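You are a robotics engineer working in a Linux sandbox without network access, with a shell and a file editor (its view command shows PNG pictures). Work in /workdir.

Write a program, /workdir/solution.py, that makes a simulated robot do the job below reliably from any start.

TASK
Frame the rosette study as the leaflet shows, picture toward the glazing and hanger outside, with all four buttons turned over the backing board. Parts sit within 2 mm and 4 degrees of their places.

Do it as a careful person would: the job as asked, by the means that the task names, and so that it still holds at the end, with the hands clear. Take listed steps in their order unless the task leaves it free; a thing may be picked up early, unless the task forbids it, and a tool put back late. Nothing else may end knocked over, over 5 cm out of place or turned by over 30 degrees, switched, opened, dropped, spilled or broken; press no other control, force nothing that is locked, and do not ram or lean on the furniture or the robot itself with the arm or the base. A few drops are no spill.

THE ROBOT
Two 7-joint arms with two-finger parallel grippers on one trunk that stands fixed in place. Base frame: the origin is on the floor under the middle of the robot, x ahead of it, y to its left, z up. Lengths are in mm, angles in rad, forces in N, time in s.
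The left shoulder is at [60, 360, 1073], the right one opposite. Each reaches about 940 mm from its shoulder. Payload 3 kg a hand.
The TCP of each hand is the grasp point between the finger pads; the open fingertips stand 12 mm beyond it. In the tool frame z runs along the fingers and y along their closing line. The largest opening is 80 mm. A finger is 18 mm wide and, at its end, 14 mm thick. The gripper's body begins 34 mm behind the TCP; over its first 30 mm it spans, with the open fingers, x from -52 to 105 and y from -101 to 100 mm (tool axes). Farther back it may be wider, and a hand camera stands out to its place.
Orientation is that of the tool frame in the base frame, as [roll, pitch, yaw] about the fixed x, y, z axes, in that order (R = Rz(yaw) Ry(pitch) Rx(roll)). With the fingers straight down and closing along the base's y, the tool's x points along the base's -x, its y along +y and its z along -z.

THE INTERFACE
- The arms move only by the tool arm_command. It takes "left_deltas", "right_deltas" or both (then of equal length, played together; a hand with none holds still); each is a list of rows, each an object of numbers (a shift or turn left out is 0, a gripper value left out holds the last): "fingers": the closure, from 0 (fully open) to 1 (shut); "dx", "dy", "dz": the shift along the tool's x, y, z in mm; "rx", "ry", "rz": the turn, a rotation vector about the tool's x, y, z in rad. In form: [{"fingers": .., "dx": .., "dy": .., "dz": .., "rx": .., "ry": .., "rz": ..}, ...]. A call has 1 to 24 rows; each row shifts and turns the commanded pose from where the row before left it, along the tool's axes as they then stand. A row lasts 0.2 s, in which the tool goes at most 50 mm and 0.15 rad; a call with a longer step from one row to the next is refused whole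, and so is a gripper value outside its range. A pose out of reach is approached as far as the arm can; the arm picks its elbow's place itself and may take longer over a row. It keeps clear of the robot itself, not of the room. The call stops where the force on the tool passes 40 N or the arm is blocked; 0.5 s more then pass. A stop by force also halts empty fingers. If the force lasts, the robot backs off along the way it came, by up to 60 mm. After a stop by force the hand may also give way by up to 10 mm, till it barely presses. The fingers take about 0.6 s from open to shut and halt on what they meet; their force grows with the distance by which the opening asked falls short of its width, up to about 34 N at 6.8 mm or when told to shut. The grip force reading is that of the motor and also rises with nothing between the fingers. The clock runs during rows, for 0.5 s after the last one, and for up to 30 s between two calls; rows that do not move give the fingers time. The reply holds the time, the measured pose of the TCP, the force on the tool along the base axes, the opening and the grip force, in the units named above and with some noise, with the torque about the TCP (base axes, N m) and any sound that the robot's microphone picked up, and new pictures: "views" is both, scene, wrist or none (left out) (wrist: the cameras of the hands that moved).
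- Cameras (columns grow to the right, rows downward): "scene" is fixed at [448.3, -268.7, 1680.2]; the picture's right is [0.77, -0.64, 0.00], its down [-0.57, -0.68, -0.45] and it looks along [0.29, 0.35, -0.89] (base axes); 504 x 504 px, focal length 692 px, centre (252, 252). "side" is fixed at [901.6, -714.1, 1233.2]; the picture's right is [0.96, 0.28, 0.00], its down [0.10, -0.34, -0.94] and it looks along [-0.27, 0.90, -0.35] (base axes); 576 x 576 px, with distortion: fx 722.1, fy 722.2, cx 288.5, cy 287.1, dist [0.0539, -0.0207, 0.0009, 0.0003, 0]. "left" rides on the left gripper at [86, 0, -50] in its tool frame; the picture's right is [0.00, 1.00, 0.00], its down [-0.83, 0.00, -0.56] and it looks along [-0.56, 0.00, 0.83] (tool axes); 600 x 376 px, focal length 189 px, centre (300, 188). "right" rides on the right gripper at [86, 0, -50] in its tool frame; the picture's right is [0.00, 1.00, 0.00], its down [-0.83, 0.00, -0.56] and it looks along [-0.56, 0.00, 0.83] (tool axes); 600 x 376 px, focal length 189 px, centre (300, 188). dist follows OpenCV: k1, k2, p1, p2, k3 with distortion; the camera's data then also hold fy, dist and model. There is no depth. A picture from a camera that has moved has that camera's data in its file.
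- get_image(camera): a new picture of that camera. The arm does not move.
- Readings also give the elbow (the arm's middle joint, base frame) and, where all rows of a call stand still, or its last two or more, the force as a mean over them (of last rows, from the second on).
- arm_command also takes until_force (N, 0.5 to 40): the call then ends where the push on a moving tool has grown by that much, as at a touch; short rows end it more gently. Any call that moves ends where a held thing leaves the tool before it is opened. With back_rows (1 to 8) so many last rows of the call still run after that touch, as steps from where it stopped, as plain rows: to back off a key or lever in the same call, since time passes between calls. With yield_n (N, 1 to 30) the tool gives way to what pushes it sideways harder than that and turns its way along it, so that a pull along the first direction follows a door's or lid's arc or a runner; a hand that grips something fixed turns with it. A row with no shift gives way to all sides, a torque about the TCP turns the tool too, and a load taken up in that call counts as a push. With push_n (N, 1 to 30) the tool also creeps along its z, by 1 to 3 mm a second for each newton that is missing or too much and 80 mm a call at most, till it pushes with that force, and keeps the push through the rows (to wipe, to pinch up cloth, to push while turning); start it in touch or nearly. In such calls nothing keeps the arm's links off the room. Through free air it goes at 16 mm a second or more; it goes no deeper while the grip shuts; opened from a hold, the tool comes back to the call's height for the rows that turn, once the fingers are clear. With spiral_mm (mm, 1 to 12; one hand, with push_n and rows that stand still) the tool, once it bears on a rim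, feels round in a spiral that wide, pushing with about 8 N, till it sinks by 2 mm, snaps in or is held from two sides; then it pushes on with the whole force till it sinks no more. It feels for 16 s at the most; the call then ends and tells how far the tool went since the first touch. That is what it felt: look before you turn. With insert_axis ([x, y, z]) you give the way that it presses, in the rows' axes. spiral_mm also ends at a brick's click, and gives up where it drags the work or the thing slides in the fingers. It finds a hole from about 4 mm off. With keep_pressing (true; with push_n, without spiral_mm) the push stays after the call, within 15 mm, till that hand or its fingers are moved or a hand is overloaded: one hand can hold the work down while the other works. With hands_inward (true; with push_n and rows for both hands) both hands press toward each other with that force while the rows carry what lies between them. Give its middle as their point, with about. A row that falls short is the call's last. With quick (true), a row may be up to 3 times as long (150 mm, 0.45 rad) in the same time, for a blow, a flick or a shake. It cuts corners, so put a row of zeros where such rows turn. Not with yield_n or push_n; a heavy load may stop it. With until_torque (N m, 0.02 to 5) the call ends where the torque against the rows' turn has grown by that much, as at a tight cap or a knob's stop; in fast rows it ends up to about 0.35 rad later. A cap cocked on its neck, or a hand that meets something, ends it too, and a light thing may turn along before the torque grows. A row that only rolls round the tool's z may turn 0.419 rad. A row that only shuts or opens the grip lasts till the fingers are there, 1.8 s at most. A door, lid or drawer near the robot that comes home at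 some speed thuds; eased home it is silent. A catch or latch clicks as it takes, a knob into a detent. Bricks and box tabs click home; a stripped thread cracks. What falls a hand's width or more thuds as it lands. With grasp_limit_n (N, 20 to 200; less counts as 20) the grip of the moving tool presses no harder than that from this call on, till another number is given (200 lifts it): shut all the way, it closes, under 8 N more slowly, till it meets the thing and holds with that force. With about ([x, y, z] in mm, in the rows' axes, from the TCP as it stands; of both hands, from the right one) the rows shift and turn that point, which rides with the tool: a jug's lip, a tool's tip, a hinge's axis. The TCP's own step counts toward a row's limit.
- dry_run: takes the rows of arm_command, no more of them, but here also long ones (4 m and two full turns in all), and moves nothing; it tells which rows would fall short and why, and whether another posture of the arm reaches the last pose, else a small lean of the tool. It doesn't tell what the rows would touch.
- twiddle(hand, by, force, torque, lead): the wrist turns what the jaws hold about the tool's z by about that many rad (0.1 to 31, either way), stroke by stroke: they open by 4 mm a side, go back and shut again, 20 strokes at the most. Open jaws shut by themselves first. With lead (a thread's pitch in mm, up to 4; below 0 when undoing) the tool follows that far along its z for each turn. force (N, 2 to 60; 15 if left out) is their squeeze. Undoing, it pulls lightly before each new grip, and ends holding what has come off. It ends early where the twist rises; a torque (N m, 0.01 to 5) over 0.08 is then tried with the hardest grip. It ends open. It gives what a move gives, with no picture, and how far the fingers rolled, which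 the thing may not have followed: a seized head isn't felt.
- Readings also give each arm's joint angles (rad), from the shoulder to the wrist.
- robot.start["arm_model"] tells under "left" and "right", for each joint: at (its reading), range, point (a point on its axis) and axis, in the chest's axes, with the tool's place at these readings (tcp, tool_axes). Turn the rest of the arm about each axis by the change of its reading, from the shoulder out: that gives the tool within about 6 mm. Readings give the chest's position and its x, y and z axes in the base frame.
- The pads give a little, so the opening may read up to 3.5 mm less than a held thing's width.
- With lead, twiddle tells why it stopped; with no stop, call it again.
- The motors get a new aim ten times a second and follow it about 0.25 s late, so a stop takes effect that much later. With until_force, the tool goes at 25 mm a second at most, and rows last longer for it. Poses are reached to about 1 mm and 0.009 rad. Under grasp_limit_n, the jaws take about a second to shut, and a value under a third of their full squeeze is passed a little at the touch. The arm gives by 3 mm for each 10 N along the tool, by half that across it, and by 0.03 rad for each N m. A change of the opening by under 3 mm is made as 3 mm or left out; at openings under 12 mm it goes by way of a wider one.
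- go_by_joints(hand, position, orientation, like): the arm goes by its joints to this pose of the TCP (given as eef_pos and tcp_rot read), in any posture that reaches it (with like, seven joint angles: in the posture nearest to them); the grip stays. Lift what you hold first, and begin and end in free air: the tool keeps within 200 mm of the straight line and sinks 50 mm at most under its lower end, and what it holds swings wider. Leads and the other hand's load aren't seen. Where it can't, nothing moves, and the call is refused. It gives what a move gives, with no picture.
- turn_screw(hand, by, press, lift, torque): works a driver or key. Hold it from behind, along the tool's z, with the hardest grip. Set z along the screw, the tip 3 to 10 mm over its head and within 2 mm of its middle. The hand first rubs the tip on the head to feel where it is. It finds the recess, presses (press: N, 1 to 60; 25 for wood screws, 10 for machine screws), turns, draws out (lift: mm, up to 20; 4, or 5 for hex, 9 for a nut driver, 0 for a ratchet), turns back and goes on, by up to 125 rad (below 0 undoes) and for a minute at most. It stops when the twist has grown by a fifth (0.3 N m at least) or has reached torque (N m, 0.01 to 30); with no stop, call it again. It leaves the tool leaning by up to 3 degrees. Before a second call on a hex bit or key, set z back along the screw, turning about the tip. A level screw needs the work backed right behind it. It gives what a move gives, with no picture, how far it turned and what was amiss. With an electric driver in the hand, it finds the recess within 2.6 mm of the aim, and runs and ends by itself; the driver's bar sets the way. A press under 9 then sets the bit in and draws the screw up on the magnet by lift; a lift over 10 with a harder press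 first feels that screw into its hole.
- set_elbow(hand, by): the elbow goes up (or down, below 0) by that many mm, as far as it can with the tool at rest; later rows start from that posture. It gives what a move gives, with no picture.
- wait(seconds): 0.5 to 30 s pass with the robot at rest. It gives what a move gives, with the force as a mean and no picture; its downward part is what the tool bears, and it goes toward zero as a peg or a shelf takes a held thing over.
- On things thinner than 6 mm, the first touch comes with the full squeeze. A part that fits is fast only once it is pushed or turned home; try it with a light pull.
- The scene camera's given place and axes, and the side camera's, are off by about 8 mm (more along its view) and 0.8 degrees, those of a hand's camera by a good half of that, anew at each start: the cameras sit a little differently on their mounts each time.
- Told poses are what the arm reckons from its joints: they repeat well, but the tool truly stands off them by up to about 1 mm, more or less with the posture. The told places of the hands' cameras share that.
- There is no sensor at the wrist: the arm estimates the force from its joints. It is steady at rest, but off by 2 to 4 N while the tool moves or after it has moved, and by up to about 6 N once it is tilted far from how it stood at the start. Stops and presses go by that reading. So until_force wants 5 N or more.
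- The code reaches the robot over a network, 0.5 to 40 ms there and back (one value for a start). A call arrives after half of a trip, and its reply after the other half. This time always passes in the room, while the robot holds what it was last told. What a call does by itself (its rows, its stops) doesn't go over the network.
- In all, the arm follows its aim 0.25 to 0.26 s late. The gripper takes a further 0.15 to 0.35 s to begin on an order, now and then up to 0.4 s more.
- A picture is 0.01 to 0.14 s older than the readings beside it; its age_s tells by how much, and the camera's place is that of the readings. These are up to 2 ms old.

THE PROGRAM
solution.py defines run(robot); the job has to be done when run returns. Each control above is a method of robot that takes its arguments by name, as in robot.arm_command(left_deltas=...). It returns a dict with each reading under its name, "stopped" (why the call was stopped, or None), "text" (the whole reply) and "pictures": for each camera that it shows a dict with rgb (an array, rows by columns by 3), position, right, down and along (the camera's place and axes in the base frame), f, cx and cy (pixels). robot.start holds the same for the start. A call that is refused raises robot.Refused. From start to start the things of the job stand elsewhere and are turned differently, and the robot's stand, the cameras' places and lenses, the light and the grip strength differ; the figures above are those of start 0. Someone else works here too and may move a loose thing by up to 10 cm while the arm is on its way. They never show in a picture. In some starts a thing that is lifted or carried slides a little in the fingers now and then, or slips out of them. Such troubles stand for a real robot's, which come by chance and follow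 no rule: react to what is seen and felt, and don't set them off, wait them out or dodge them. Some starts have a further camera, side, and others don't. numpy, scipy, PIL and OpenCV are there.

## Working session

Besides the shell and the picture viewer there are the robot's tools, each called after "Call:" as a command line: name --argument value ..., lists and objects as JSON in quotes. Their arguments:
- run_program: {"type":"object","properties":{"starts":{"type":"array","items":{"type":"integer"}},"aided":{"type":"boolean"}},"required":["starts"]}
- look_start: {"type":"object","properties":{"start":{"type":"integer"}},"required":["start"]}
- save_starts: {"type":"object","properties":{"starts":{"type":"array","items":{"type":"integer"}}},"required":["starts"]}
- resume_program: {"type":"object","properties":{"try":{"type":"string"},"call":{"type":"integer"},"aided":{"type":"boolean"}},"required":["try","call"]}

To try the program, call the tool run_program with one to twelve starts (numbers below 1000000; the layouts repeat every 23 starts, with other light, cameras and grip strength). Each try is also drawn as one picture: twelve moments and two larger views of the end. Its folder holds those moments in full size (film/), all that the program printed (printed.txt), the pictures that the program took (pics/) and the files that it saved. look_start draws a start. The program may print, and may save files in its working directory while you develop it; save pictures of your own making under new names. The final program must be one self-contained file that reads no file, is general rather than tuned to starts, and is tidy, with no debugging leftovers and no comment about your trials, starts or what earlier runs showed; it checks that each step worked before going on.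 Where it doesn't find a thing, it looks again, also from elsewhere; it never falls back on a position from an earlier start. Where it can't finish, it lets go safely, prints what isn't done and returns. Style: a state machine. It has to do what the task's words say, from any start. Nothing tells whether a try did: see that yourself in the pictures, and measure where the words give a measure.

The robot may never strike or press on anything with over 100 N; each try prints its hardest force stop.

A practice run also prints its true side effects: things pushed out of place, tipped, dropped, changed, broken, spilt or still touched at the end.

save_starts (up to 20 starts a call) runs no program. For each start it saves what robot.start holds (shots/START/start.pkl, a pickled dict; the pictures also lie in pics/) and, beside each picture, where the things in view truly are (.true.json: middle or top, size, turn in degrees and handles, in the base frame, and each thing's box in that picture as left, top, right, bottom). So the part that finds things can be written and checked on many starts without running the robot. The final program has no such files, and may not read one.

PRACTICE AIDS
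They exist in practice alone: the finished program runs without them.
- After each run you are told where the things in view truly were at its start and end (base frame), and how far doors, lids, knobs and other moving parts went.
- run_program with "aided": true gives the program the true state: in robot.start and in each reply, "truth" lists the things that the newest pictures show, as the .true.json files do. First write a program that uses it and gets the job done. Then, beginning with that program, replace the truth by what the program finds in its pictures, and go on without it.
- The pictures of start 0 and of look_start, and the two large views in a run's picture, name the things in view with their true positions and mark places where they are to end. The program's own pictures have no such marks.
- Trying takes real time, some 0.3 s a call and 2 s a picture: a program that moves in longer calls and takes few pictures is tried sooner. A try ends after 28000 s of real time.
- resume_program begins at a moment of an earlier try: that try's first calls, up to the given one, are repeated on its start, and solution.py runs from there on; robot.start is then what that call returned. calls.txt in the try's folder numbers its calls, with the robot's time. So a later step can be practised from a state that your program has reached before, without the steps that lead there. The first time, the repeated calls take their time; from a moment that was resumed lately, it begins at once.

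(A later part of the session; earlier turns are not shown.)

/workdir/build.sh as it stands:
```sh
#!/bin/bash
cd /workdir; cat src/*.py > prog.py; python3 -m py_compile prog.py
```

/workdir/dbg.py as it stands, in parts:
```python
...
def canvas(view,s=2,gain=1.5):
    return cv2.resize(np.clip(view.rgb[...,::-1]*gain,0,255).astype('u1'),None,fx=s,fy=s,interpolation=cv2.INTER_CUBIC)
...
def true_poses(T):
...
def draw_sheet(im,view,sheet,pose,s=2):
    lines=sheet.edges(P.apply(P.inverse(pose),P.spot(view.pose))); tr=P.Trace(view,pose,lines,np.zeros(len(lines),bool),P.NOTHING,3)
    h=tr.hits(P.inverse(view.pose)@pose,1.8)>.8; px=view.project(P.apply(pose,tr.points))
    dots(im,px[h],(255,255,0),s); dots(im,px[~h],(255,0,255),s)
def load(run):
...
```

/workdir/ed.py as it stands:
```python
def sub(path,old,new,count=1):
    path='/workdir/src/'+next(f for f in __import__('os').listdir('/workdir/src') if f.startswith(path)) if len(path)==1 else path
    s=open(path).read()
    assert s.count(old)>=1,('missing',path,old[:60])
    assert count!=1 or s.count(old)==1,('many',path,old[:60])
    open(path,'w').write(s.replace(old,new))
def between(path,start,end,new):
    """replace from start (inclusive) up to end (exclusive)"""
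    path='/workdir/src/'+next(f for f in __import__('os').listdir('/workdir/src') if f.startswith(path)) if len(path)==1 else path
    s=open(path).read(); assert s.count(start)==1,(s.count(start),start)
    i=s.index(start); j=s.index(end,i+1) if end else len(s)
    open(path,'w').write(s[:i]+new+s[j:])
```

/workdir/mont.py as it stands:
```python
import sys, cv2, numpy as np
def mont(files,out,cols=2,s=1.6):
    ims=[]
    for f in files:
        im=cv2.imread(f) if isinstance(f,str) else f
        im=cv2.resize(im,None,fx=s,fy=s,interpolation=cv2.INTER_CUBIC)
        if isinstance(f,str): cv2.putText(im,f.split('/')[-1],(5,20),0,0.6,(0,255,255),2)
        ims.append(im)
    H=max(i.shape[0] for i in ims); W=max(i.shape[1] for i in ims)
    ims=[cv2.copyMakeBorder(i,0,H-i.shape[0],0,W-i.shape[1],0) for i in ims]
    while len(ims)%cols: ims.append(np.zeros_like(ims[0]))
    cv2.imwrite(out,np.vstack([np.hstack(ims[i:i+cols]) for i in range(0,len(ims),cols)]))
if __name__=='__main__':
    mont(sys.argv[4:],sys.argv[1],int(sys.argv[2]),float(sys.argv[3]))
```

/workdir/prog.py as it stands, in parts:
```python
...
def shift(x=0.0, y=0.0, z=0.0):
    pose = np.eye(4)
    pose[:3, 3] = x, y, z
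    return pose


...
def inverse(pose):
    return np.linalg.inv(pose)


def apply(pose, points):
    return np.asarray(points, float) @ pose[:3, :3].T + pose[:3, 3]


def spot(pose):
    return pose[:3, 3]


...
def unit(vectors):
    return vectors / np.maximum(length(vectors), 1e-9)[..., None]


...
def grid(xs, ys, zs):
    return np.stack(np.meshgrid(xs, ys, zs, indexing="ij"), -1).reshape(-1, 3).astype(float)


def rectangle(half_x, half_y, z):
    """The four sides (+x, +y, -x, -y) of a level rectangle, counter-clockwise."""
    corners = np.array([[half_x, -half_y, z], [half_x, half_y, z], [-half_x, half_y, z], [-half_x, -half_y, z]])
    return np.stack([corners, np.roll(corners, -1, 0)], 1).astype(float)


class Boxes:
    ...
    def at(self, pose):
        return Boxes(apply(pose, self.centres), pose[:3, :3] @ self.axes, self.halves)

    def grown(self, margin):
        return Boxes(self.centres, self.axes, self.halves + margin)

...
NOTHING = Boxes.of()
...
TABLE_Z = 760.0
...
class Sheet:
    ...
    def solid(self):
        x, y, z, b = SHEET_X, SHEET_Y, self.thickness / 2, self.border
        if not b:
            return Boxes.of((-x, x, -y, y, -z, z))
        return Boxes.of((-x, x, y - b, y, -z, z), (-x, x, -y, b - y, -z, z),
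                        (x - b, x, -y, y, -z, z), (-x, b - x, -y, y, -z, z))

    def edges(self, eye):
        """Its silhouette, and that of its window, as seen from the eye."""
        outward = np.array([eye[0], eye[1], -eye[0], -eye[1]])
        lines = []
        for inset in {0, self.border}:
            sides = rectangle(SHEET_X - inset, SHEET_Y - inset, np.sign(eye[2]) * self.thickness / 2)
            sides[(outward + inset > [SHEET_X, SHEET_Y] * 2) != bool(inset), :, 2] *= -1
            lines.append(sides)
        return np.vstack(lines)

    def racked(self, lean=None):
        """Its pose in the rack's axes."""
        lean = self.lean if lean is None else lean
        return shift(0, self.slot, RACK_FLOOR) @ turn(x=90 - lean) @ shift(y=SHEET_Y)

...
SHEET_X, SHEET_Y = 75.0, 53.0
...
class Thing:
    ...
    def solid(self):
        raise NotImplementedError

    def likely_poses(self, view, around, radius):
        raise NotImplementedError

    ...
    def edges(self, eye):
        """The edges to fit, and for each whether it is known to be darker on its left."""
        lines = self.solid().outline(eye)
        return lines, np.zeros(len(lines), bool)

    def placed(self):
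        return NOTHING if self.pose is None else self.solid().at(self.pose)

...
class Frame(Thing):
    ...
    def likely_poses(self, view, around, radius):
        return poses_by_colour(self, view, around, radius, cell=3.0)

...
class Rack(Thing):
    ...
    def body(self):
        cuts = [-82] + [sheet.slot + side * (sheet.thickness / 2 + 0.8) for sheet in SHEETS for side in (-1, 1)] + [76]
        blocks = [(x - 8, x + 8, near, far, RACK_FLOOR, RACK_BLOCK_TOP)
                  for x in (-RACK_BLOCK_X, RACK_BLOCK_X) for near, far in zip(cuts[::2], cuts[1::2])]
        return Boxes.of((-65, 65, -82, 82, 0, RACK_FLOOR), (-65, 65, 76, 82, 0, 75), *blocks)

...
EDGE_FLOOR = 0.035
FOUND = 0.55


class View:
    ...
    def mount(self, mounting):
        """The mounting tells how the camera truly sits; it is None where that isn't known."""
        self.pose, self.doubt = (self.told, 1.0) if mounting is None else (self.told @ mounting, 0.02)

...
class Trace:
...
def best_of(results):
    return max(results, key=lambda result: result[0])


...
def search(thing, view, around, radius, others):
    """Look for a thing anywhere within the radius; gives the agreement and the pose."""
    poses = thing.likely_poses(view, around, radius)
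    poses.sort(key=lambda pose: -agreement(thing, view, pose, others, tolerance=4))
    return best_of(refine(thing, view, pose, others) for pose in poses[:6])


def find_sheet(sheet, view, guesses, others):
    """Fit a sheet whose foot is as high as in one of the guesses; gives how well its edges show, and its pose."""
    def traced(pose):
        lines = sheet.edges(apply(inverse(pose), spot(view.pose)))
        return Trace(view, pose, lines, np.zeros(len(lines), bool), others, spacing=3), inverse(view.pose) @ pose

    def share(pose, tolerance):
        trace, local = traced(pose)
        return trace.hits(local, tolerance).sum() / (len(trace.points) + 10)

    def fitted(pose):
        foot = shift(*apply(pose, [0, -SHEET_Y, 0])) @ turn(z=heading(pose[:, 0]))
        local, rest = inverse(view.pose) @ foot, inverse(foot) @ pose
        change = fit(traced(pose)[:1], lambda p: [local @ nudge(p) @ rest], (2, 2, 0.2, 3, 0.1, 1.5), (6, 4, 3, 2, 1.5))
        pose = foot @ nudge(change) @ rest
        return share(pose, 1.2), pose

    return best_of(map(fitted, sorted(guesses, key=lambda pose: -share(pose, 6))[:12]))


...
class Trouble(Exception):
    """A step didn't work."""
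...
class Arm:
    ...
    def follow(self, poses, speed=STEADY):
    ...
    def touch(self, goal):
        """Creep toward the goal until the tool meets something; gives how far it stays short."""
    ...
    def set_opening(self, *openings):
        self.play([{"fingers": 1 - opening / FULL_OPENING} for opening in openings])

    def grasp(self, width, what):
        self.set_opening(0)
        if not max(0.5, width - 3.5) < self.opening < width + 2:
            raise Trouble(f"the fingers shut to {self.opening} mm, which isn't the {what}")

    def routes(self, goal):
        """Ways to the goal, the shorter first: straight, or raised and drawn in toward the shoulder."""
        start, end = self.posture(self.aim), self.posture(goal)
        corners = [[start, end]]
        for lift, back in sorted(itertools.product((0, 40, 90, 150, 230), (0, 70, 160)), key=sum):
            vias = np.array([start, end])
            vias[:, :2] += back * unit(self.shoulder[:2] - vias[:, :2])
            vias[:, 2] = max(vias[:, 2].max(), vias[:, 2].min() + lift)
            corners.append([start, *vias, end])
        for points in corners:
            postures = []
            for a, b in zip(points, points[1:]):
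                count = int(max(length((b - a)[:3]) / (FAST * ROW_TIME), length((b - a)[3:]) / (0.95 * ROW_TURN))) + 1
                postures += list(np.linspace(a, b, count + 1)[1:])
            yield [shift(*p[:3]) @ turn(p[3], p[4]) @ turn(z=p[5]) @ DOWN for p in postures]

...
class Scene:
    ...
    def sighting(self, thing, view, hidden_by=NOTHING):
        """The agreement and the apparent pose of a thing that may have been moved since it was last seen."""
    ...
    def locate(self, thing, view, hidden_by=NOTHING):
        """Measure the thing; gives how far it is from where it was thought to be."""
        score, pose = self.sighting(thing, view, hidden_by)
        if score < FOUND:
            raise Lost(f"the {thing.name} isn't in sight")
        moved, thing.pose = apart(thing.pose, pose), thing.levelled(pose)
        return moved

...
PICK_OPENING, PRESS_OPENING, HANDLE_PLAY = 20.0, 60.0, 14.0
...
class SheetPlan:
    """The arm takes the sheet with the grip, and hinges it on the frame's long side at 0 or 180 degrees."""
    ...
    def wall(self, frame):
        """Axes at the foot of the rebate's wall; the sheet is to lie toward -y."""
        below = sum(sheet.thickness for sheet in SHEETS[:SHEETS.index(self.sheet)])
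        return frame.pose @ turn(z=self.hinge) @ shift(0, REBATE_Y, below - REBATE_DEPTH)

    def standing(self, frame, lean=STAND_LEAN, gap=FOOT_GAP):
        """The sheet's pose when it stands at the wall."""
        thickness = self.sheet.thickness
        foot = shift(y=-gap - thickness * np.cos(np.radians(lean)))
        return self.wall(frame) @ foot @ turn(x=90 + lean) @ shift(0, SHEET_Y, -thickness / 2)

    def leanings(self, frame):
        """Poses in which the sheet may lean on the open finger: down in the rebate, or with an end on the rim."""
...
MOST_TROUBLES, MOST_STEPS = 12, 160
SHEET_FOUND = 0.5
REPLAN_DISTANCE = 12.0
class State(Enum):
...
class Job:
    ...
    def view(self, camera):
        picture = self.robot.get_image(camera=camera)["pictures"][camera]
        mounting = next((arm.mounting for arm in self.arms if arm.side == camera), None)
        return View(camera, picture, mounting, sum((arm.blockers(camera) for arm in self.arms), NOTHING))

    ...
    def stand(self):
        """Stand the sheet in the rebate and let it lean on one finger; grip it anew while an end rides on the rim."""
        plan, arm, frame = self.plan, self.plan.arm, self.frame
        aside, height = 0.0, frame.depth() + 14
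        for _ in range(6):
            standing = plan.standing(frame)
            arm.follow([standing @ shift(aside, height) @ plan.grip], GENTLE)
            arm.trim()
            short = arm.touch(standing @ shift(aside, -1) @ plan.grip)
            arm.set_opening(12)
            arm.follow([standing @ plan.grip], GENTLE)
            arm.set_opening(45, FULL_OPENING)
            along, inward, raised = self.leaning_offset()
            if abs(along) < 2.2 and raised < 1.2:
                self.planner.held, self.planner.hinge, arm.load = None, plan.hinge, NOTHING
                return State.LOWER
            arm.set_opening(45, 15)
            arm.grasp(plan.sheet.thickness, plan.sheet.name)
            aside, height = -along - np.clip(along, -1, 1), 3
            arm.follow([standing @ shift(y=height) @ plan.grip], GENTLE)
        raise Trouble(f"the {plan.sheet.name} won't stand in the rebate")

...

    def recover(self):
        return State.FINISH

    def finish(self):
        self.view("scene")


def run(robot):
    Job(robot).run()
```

Call:
run_program --starts '[16,2]' --aided true

```text
start 16: the program ran to its end; ended at 219 s after 155 calls; force stops 0; side effects: none; picture: runs/011_start16/film.png
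truly, at the start (base frame, mm): picture frame middle [507.0, 163.0, 769.0], turned -88.0 degrees; glazing pane middle [496.0, -145.0, 821.0], turned -79.0 degrees; window mount middle [533.0, -138.0, 821.0], turned -79.0 degrees; rosette study middle [567.0, -131.0, 821.0], turned -79.0 degrees; backing board middle [603.0, -124.0, 821.0], turned -79.0 degrees; framing leaflet middle [762.0, 191.0, 893.0], turned -88.0 degrees; back turn button middle [572.0, 175.0, 782.0], turned to 0.0 degrees (shut 0.0, open 90.0); framing rack middle [555.0, -133.0, 797.0], turned -79.0 degrees; paper towel middle [770.0, -295.0, 760.0], its own corners [[717.0, -214.0, 761.0], [690.0, -351.0, 760.0], [823.0, -377.0, 760.0], [849.0, -239.0, 761.0]], 100% lying open; blank sheet middle [530.0, -360.0, 760.0], its own corners [[449.0, -283.0, 761.0], [461.0, -448.0, 761.0], [610.0, -437.0, 761.0], [599.0, -273.0, 761.0]], 100% lying open; left turn button middle [494.0, 251.0, 782.0], turned to 0.0 degrees (shut 0.0, open 90.0); mixing flap middle [790.0, -365.0, 772.0], turned to 180.0 degrees (shut 0.0, open 180.0); right turn button middle [519.0, 75.0, 782.0], turned to 0.0 degrees (shut 0.0, open 90.0); front turn button middle [441.0, 151.0, 782.0], turned to 0.0 degrees (shut 0.0, open 90.0); bronze pan middle [861.0, -275.0, 767.0], turned -90.0 degrees; copper pan middle [861.0, -291.0, 767.0], turned -90.0 degrees
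truly, at the end (base frame, mm): picture frame middle [511.0, 166.0, 769.0], turned -87.0 degrees; glazing pane middle [511.0, 167.0, 768.0], turned -87.0 degrees; window mount middle [511.0, 166.0, 771.0], turned -87.0 degrees; rosette study middle [512.0, 167.0, 773.0], turned -87.0 degrees; backing board middle [606.0, -126.0, 821.0], turned -80.0 degrees; framing rack middle [557.0, -132.0, 797.0], turned -80.0 degrees; paper towel middle [770.0, -295.0, 760.0], its own corners [[717.0, -214.0, 761.0], [690.0, -351.0, 760.0], [823.0, -377.0, 760.0], [849.0, -239.0, 761.0]], 100% lying open; blank sheet middle [530.0, -360.0, 760.0], its own corners [[449.0, -283.0, 761.0], [461.0, -448.0, 761.0], [610.0, -437.0, 761.0], [599.0, -273.0, 761.0]], 100% lying open; flower painting middle [843.0, -120.0, 761.0], its own corners [[764.0, -38.0, 762.0], [775.0, -207.0, 763.0], [920.0, -200.0, 762.0], [914.0, -35.0, 762.0]], 100% lying open; right turn button middle [526.0, 78.0, 782.0], turned to 0.0 degrees (shut 0.0, open 90.0); mixing flap middle [790.0, -365.0, 772.0], turned to 180.0 degrees (shut 0.0, open 180.0); bronze pan middle [861.0, -275.0, 767.0], turned -90.0 degrees; copper pan middle [861.0, -291.0, 767.0], turned -90.0 degrees; deep gold pan middle [861.0, -307.0, 767.0], turned -90.0 degrees; olive pan middle [883.0, -275.0, 767.0], turned -90.0 degrees; pearl pink pan middle [861.0, -323.0, 767.0], turned -90.0 degrees
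truly, parts that move: back turn button turns from 0 (shut) to 90 (open) degrees: 0 at the start, 0 to 0 on the way, 0 at the end; left turn button turns from 0 (shut) to 90 (open) degrees: 0 at the start, 0 to 0 on the way, 0 at the end; mixing flap turns from 0 (shut) to 180 (open) degrees: 180 at the start, 180 to 180 on the way, 180 at the end; right turn button turns from 0 (shut) to 90 (open) degrees: 0 at the start, 0 to 0 on the way, 0 at the end; front turn button turns from 0 (shut) to 90 (open) degrees: 0 at the start, 0 to 0 on the way, 0 at the end; brush drawer slides from 0 (shut) to 300 (open) mm: 0 at the start, 0 to 0 on the way, 0 at the end
pick: the right hand fell short: stopped in row 4 (right hand): the held thing left the tool; the commanded pose is now the measured one

start 2: the program ran to its end; ended at 18 s after 10 calls; force stops 0; side effects: none; picture: runs/011_start2/film.png
truly, at the start (base frame, mm): picture frame middle [572.0, 40.0, 769.0], turned -60.0 degrees; glazing pane middle [774.0, -221.0, 821.0], turned -11.0 degrees; window mount middle [781.0, -184.0, 821.0], turned -11.0 degrees; rosette study middle [788.0, -150.0, 821.0], turned -11.0 degrees; backing board middle [795.0, -114.0, 821.0], turned -11.0 degrees; left turn button middle [519.0, 111.0, 782.0], turned to 0.0 degrees (shut 0.0, open 90.0); back turn button middle [624.0, 82.0, 782.0], turned to 0.0 degrees (shut 0.0, open 90.0); front turn button middle [519.0, -1.0, 782.0], turned to 0.0 degrees (shut 0.0, open 90.0); framing leaflet middle [721.0, 219.0, 893.0], turned -45.0 degrees; right turn button middle [624.0, -31.0, 782.0], turned to 0.0 degrees (shut 0.0, open 90.0); brush drawer middle [570.0, 131.0, 648.0], slid to 0.0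 (shut 0.0, open 300.0); framing rack middle [785.0, -162.0, 797.0], turned -11.0 degrees
truly, at the end (base frame, mm): picture frame middle [572.0, 40.0, 769.0], turned -60.0 degrees; glazing pane middle [774.0, -221.0, 821.0], turned -11.0 degrees; window mount middle [781.0, -184.0, 821.0], turned -11.0 degrees; rosette study middle [788.0, -150.0, 821.0], turned -11.0 degrees; backing board middle [795.0, -114.0, 821.0], turned -11.0 degrees; back turn button middle [624.0, 82.0, 782.0], turned to 0.0 degrees (shut 0.0, open 90.0); left turn button middle [519.0, 111.0, 782.0], turned to 0.0 degrees (shut 0.0, open 90.0); front turn button middle [519.0, -1.0, 782.0], turned to 0.0 degrees (shut 0.0, open 90.0); right turn button middle [624.0, -31.0, 782.0], turned to 0.0 degrees (shut 0.0, open 90.0); framing leaflet middle [721.0, 219.0, 893.0], turned -45.0 degrees; brush drawer middle [570.0, 131.0, 648.0], slid to 0.0 (shut 0.0, open 300.0); framing rack middle [785.0, -162.0, 797.0], turned -11.0 degrees; small watercolour block cover middle [388.0, 869.0, 872.0], turned to -0.0 degrees (shut 0.0, open 180.0); small watercolour block middle [389.0, 870.0, 865.0], turned -53.0 degrees; flower painting middle [999.0, 52.0, 761.0], its own corners [[885.0, 54.0, 762.0], [1012.0, -58.0, 763.0], [1110.0, 49.0, 762.0], [990.0, 162.0, 762.0]], 100% lying open; kneaded eraser middle [958.0, 263.0, 766.0]
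truly, parts that move: left turn button turns from 0 (shut) to 90 (open) degrees: 0 at the start, 0 to 0 on the way, 0 at the end; back turn button turns from 0 (shut) to 90 (open) degrees: 0 at the start, 0 to 0 on the way, 0 at the end; front turn button turns from 0 (shut) to 90 (open) degrees: 0 at the start, 0 to 0 on the way, 0 at the end; right turn button turns from 0 (shut) to 90 (open) degrees: 0 at the start, 0 to 0 on the way, 0 at the end; brush drawer slides from 0 (shut) to 300 (open) mm: 0 at the start, 0 to 0 on the way, 0 at the end; small watercolour block cover turns from 0 (shut) to 180 (open) degrees: -0 at the start, -0 to -0 on the way, -0 at the end
calibrate: the picture frame isn't in sight
```

```bash
cd /workdir && cat > o.sh <<'EOF'
#!/bin/bash
# o.sh run [from] [count]
grep -v dry_run /workdir/runs/$1/out.txt | cut -c1-200 | tail -n +${2:-1} | head -${3:-70}
EOF
chmod +x o.sh; ./o.sh 011_start16 5 90; ./o.sh 011_start2; python3 mont.py v/a.jpg 2 0.7 runs/011_start2/d009.jpg $(ls runs/011_start16/d*.jpg | tail -3)
```

```text
[  3     0] CALIBRATE 
[  9    18]   see frame 0.89 moved 18.4 err [4.7 3.5 2.  0. ]
[ 12    21]   see frame 0.86 moved 7.1 err [-1.9  4.4  1.3 -0.2]
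[ 15    24]   see frame 0.90 moved 7.6 err [-4.7 -1.7  2.1 -0.4]
[ 18    27]   see frame 0.90 moved 7.8 err [ 0.8 -6.2  1.5 -0.2]
[ 18    27]   mounting [ 1.5 -5.9 -1.4 -0.2  0.2  0.1] [0.86, 0.86, 0.89, 0.9] [506.5 162.1 778. ] true [507.0, 163.0, 769.0] yaw -88.0 tilt 0 z [760.0, 778.0]
[ 18    27]   survey framing rack False 
[ 18    27] PICK glazing pane right u42 g0 h180
[ 22    38]   see  rack 0.77 moved 14.8 err [ 0.6 -1.1 -0.2 -0.3]
[ 22    38] PICK glazing pane right u42 g0 h180
[ 26    42]   see  rack 0.74 moved 1.8 err [ 0.9 -0.2  0.   0.2]
[ 26    42]   sheet 0.78 at [ 496.6 -145.6  820.9] true [496.0, -145.0, 821.0] yaw -79.0 tilt 93 z [768.0, 874.0]
[ 29    47]   trim left [ 0.5  0.2  0.4  0.1  0.4 -0. ]
[ 31    50] CARRY 
[ 34    54]   see frame 0.83 moved 0.4 err [ 1.2 -0.3  0.  -0.3]
[ 34    54] STAND 
[ 37    59]   trim left [-0.3  0.1  0.5 -0.3 -0.1  0.2]
[ 38    62]   touch short 0.6 False [1.4, 1.9, 1.7]
[ 42    66]   see frame 0.88 moved 0.2 err [ 1.1 -0.3 -0.  -0.1]
[ 42    66]   sheet 0.85 at [524.1 163.1 807.1] true [524.0, 164.0, 807.0] yaw -88.0 tilt 48 z [767.0, 847.0]
[ 42    66]   leaning [-0.6 -1.3  0.2]
[ 42    66] LOWER 
[ 45    74] PRESS 
[ 49    76]   see frame 0.88 moved 2.8 err [ 1.4 -0.4  0.   0.4]
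[ 51    81]   touch short 9.9 True [0.0, 3.0, -0.2]
[ 52    82] PICK window mount right u42 g0 h180
[ 56    87]   see  rack 0.78 moved 0.5 err [ 0.9 -0.6 -0.   0.1]
[ 56    87]   sheet 0.85 at [ 532.9 -135.   820.8] true [533.0, -138.0, 821.0] yaw -79.0 tilt 95 z [768.0, 874.0]
[ 59    93]   trim left [-0.7 -0.2 -0.6 -0.1  0.  -0.2]
[ 61    95] CARRY 
[ 64    98]   see frame 0.84 moved 0.4 err [ 1.1 -0.3  0.   0.4]
[ 64    98] STAND 
[ 67   103]   trim left [ 0.2  0.7  0.1 -0.4 -0.3  0.1]
[ 68   106]   touch short 10.7 True [2.0, 2.4, 0.0]
[ 72   110]   see frame 0.82 moved 0.4 err [ 1.3 -0.1  0.   0.3]
[ 72   110]   sheet 0.69 at [522.4 161.2 813.3] true [523.0, 159.0, 814.0] yaw -87.0 tilt 48 z [769.0, 859.0]
[ 72   110]   leaning [ 3.  -5.6  4.3]
[ 79   118]   touch short 2.0 False [-0.5, 3.9, 3.0]
[ 83   122]   see frame 0.84 moved 0.4 err [ 1.4 -0.4  0.   0.4]
[ 83   122]   sheet 0.78 at [523.4 165.9 813.4] true [524.0, 164.0, 814.0] yaw -89.0 tilt 48 z [769.0, 859.0]
[ 83   122]   leaning [-0.8 -4.2  4.3]
[ 90   130]   touch short 2.6 False [-2.1, 0.4, 4.9]
[ 94   135]   see frame 0.86 moved 0.8 err [1.6 0.1 0.  0.2]
[ 94   135]   sheet 0.53 at [524.  159.5 813.3] true [522.0, 162.0, 814.0] yaw -89.0 tilt 49 z [769.0, 859.0]
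[ 94   135]   leaning [ 5.3 -4.2  4.3]
[100   142]   trim left [-0.   0.1  0.9 -0.4 -0.3 -0.1]
[101   143]   touch short 0.6 False [-0.9, 0.4, -0.4]
[105   147]   see frame 0.88 moved 3.8 err [ 0.9 -0.6  0.  -0.2]
[105   147]   sheet 0.79 at [525.3 166.1 809.1] true [525.0, 166.0, 810.0] yaw -87.0 tilt 48 z [769.0, 850.0]
[105   147]   leaning [-1.3 -2.9  0.2]
[105   147] LOWER 
[108   155] PRESS 
[112   157]   see frame 0.87 moved 0.2 err [ 1.  -0.5  0.  -0.3]
[114   162]   touch short 10.0 True [-0.3, 0.7, 2.2]
[115   163] PICK rosette study right u42 g0 h180
[119   168]   see  rack 0.75 moved 1.0 err [ 0.6 -0.6  0.   0.1]
[119   168]   sheet 0.88 at [ 568.  -131.6  820.9] true [568.0, -131.0, 821.0] yaw -79.0 tilt 93 z [768.0, 874.0]
[124   176] CARRY 
[127   178]   see frame 0.79 moved 0.7 err [ 0.6 -0.4  0.  -0.1]
[127   178] STAND 
[131   186]   touch short 6.7 True [0.9, 0.3, -1.2]
[135   189]   see frame 0.85 moved 0.5 err [ 1.7 -0.2  0.   0. ]
[135   189]   sheet 0.78 at [524.5 165.8 812.5] true [524.0, 167.0, 813.0] yaw -86.0 tilt 49 z [772.0, 854.0]
[135   189]   leaning [-0.7 -5.2  0.2]
[135   189] LOWER 
[138   198] PRESS 
[142   201]   see frame 0.76 moved 1.1 err [ 1.3 -0.5  0.   0.2]
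[144   206]   touch short 10.0 True [-2.2, 2.7, 2.5]
[145   207] PICK backing board right u42 g0 h180
[149   211]   see  rack 0.81 moved 0.4 err [ 0.4 -0.6 -0.   0. ]
[149   211]   sheet 0.84 at [ 602.9 -120.5  820.9] true [604.0, -124.0, 821.0] yaw -79.0 tilt 93 z [768.0, 874.0]
[152   217]   trim left [-0.1 -0.1  0.5 -0.  -0.3  0.4]
[154   219]   ! arm_command stopped in row 4 (right hand): the held thing left the tool; the commanded pose is now the measured one
[154   219] PRINT pick: the right hand fell short: stopped in row 4 (right hand): the held thing left the tool; the commanded pose is now the measured one
[154   219] RECOVER 
[154   219] FINISH 
[155   219] real 367s cpu 36s
[  0     0] SURVEY 
[  3     0]   survey picture frame True ('err', array([ -6. , -13.4,   0. ,   0.3]))
[  3     0]   survey framing rack True ('err', array([-9.5, -2.5,  0. ,  0.6]))
[  3     0]   survey leaflet True ('err', array([-9.1, -4. ,  0. ,  0.1]))
[  3     0] CALIBRATE 
[  9    17]   see frame 0.52 moved 6.2 err [ -2.2 -10.2   2.9   0.4]
[  9    17] PRINT calibrate: the picture frame isn't in sight
[  9    17] RECOVER 
[  9    17] FINISH 
[ 10    17] real 28s cpu 11s
```

View /workdir/v/a.jpg

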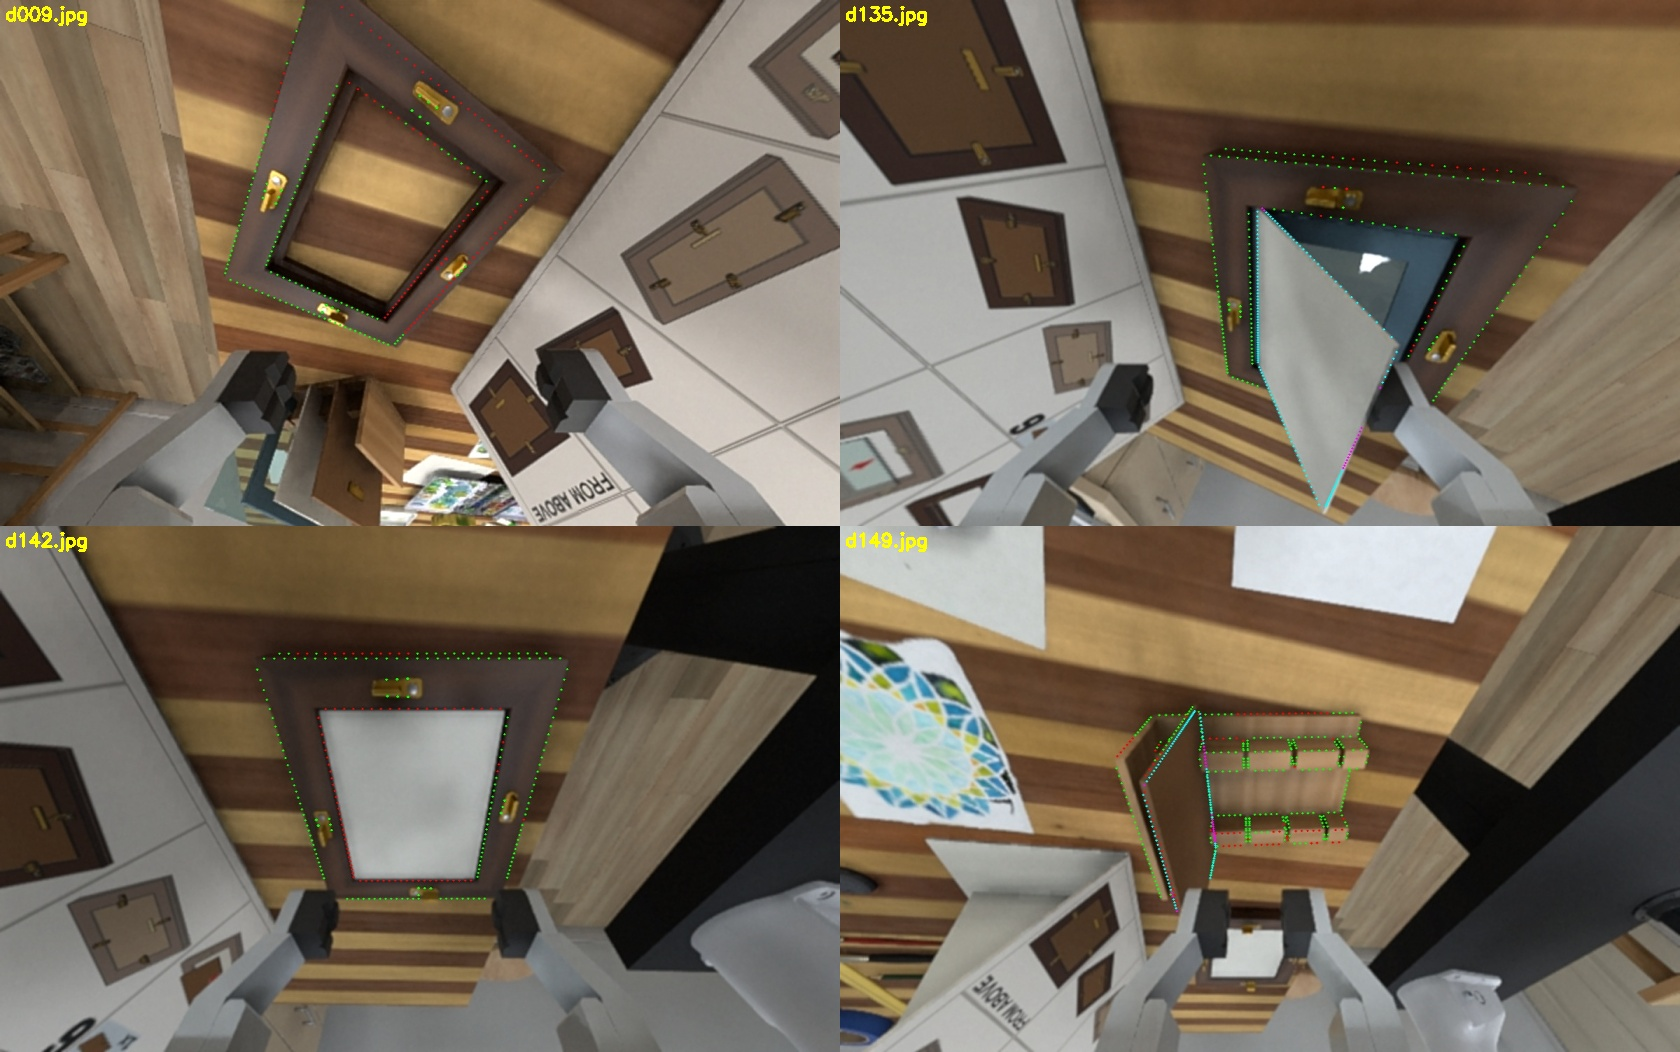

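```bash
cd /workdir && python3 - <<'EOF'
from ed import *
between('b','''    def edges(self, eye):
        """Its silhouette''','    def racked(','''    def edges(self, eye):
        """The edges of the face toward the eye, and those of the other face that show."""
        outward = np.array([eye[0], eye[1], -eye[0], -eye[1]])
        lines = []
        for inset in {0, self.border}:
            sides = rectangle(SHEET_X - inset, SHEET_Y - inset, np.sign(eye[2]) * self.thickness / 2)
            lines += [sides, sides[(outward + inset > [SHEET_X, SHEET_Y] * 2) != bool(inset)] * [1, 1, -1]]
        return np.vstack(lines)

''')
sub('c','''    poses = thing.likely_poses(view, around, radius)
''','''    poses = [shift(*nearer * unit(spot(view.pose) - spot(pose))) @ pose
             for pose in thing.likely_poses(view, around, radius) for nearer in set(np.rint(view.doubt * DEPTH_STEPS))]
''')
sub('c','FOUND = 0.55\n','FOUND = 0.55\nDEPTH_STEPS = np.array([-14, -7, 0, 7, 14])\n')
sub('c','''    return best_of(map(fitted, sorted(guesses, key=lambda pose: -share(pose, 6))[:12]))''','''    _, rough = best_of(map(fitted, sorted(guesses, key=lambda pose: -share(pose, 6))[:12]))
    return best_of(fitted(rough @ shift(*step)) for step in grid((0, -2.5, 2.5), [0], [0]))''')
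EOF
./build.sh; cat > s2.py <<'EOF'
import numpy as np, cv2, pickle, sys, re
import prog as P, dbg, mont
np.set_printoptions(precision=1,suppress=True,linewidth=190)
ims=[]
for run in sys.argv[1:]:
  VV=dbg.load(run); st=None
  for l in open(f'runs/{run}/out.txt'):
    m=re.search(r'PICK (.*) (left|right) u(\S+) g(\S+) h(\d+)',l)
    if m:
        sheet=next(s for s in P.SHEETS if s.name==m[1]); grip=next(g for g in P.SHEET_GRIPS if abs(g[0,3]-float(m[3]))<1 and abs(np.degrees(np.arcsin(g[1,0]))-float(m[4]))<1); plan=P.SheetPlan(None,sheet,grip,int(m[5])); st='pick'; gam=m[4]
    if 'STAND' in l: st='stand'
    if '  sheet ' in l:
        v=VV[int(l[1:4])]; sc=v.scene; fr=sc.frame; t=v.d['truth'].get(sheet.name); TP=dbg.true_poses(v.d['truth'])
        if not t: continue
        if st=='pick':
            sc.locate(sc.rack,v); s,p=P.find_sheet(sheet,v,[sc.rack.pose@P.shift(x=x)@sheet.racked() for x in range(-15,16,3)],sc.rack.body().at(sc.rack.pose)); ex=''
        else:
            sc.locate(fr,v,sheet.solid().grown(3).at(plan.standing(fr,P.OPEN_LEAN))); s,p=P.find_sheet(sheet,v,plan.leanings(fr),fr.placed().grown(-1))
            ti=np.radians(t['tilt']); ex=f"foot {P.apply(P.inverse(plan.wall(fr))@p,[0,-53,sheet.thickness/2])} true raise {np.ptp(t['foot_top_z'])-106*np.sin(ti)-sheet.thickness*np.cos(ti):.1f}"
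            if 'picture frame' in TP: ex+=f" frame {(P.spot(fr.pose)-P.spot(TP['picture frame']))[:2]}"
        print(run,v.no,st,gam,sheet.name[-5:],'%.2f'%s,P.spot(p)-t['centre'],ex)
        im=dbg.canvas(v,3); dbg.draw_sheet(im,v,sheet,p,3); ims.append((s,im[150:,500:1400]))
ims.sort(key=lambda a:a[0]); mont.mont([i for _,i in ims[:2]],'v/a.jpg',2,1)
EOF
python3 s2.py 011_start16; python3 - <<'EOF'
import prog as P, dbg
v=dbg.load('011_start2')[9]; v.mount(None); print(v.scene.sighting(v.scene.frame,v))
EOF
```

```text
011_start16 26 pick 0  pane 0.67 [ 0.5 -0.5 -0.1] 
011_start16 42 stand 0  pane 0.79 [ 0.1 -0.9  0.2] foot [-0.7 -1.4  0.3] true raise -0.1 frame [-0.3 -1.2]
011_start16 56 pick 0 mount 0.80 [ 0.3 -0.2 -0.2] 
011_start16 72 stand 0 mount 0.57 [-0.5 -0.6 -0.2] foot [ 5.9 -5.8  4.6] true raise 9.6 frame [-0.  -1.3]
011_start16 83 stand 0 mount 0.68 [-0.6 -0.9 -0. ] foot [ 2.2 -4.5  4.8] true raise 9.6 frame [-0.3 -1.4]
011_start16 94 stand 0 mount 0.60 [ 0.  -0.8  0. ] foot [ 3.6 -6.7  4.5] true raise 8.4 frame [ 0.1 -1.6]
011_start16 105 stand 0 mount 0.72 [ 0.2  0.  -0.8] foot [-1.2 -3.1  0.2] true raise 0.6 frame [-0.6 -0.9]
011_start16 119 pick 0 study 0.82 [-0.1 -0.3 -0.1] 
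011_start16 135 stand 0 study 0.66 [-0.1 -0.6 -0.5] foot [-1.3 -5.5  0.4] true raise 0.8 frame [-0.1 -1.7]
011_start16 149 pick 0 board 0.89 [-0.6 -0.3 -0.1] 
(np.float64(0.8960074674051076), array([[-5.01860880e-01, -8.64948344e-01,  1.39116336e-04,
         5.61028217e+02],
       [ 8.64948178e-01, -5.01860874e-01, -5.59515925e-04,
         4.32358153e+01],
       [ 5.53769419e-04, -1.60470733e-04,  9.99999834e-01,
         7.86983682e+02],
       [ 0.00000000e+00,  0.00000000e+00,  0.00000000e+00,
         1.00000000e+00]]))
```

View /workdir/v/a.jpg

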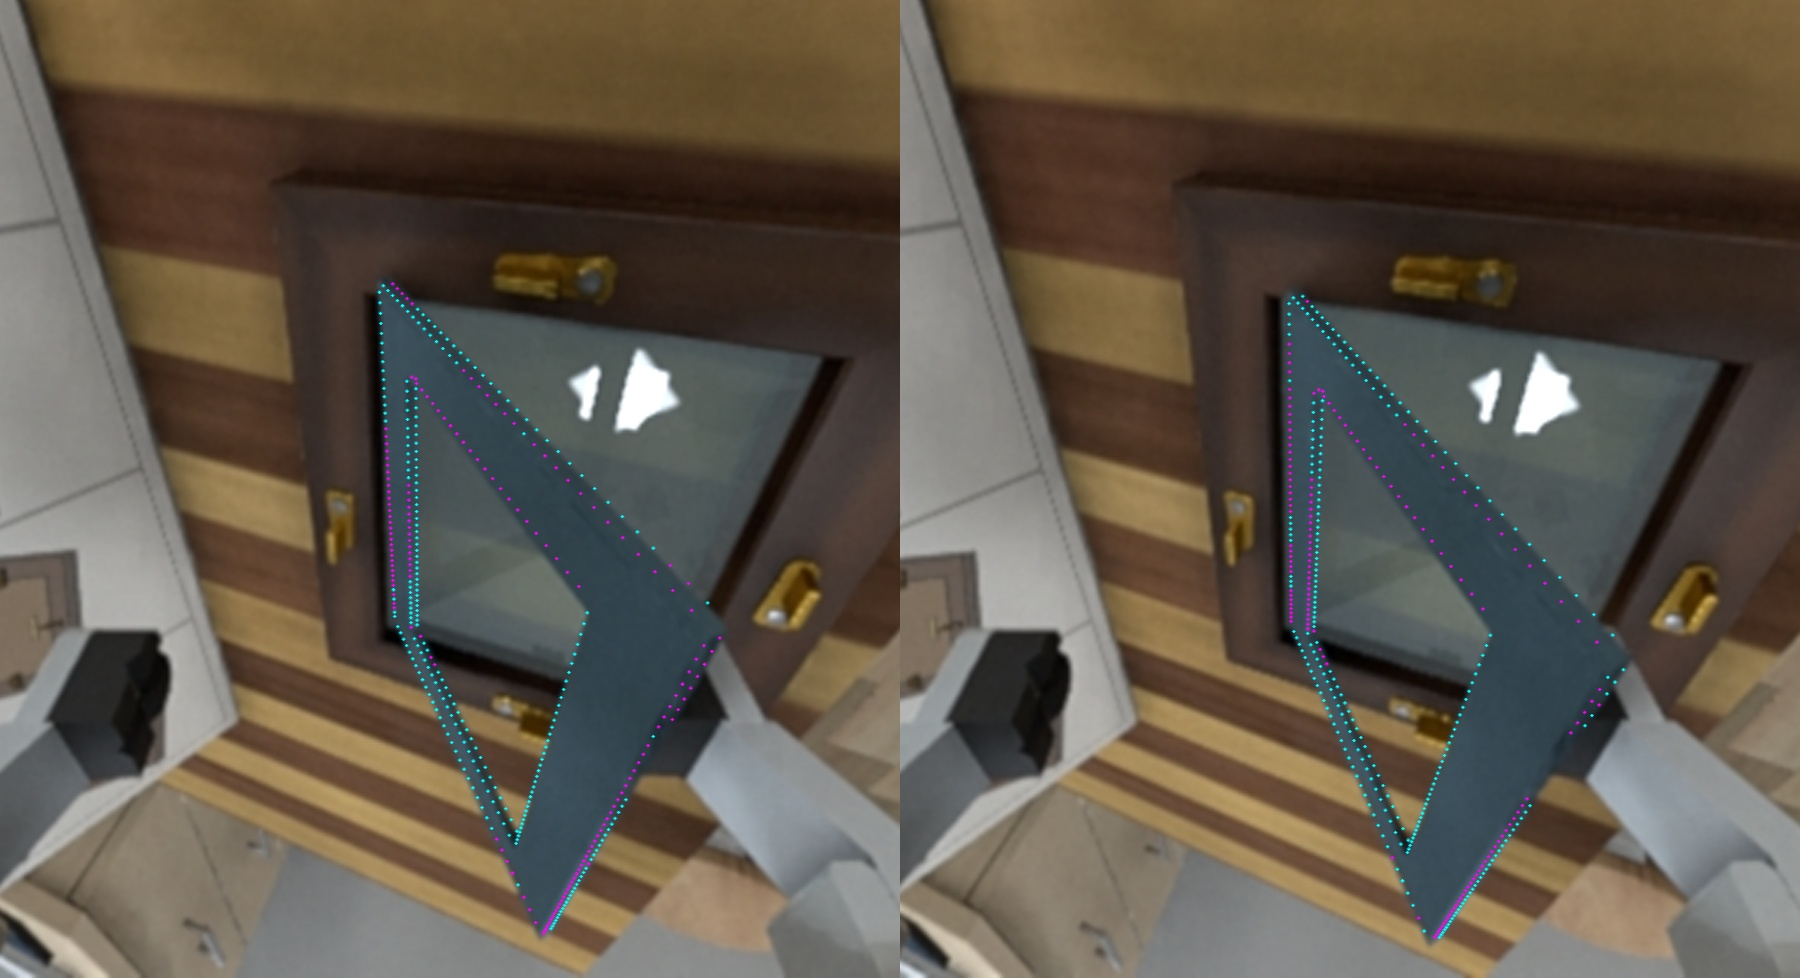

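```bash
cd /workdir && python3 - <<'EOF'
from ed import *
sub('g','aside, height = -along - np.clip(along, -1, 1), 3','aside, height = -along - np.clip(along, -2, 2), 3')
sub('g','SHEET_FOUND = 0.5','SHEET_FOUND = 0.4')
sub('g','short = arm.touch(standing','arm.touch(standing')
between('g','    def recover(','    def finish(','''    def recover(self):
        """Let go of a handle, lift the hands clear and look at everything anew."""
        held = self.planner.held
        if held and not held.arm.holds(held.sheet.thickness):
            self.planner.held, held.arm.load = None, NOTHING
            self.rack.sheets.insert(0, held.sheet)
        for arm in self.arms:
            if arm.load is NOTHING and arm.opening < PICK_OPENING:
                arm.set_opening(arm.opening + HANDLE_PLAY)
            if arm.pose[2, 3] < TABLE_Z + 190:
                arm.follow([arm.pose @ shift(z=-60)])
        return State.SURVEY

''')
between('d','    def grasp(','    def routes(','''    def holds(self, width):
        return max(0.5, width - 3.5) < self.opening < width + 2

    def grasp(self, width, what):
        self.set_opening(0)
        if not self.holds(width):
            raise Trouble(f"the fingers shut to {self.opening} mm, which isn't the {what}")

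''')
EOF
./build.sh
```

```text
(no output)
```

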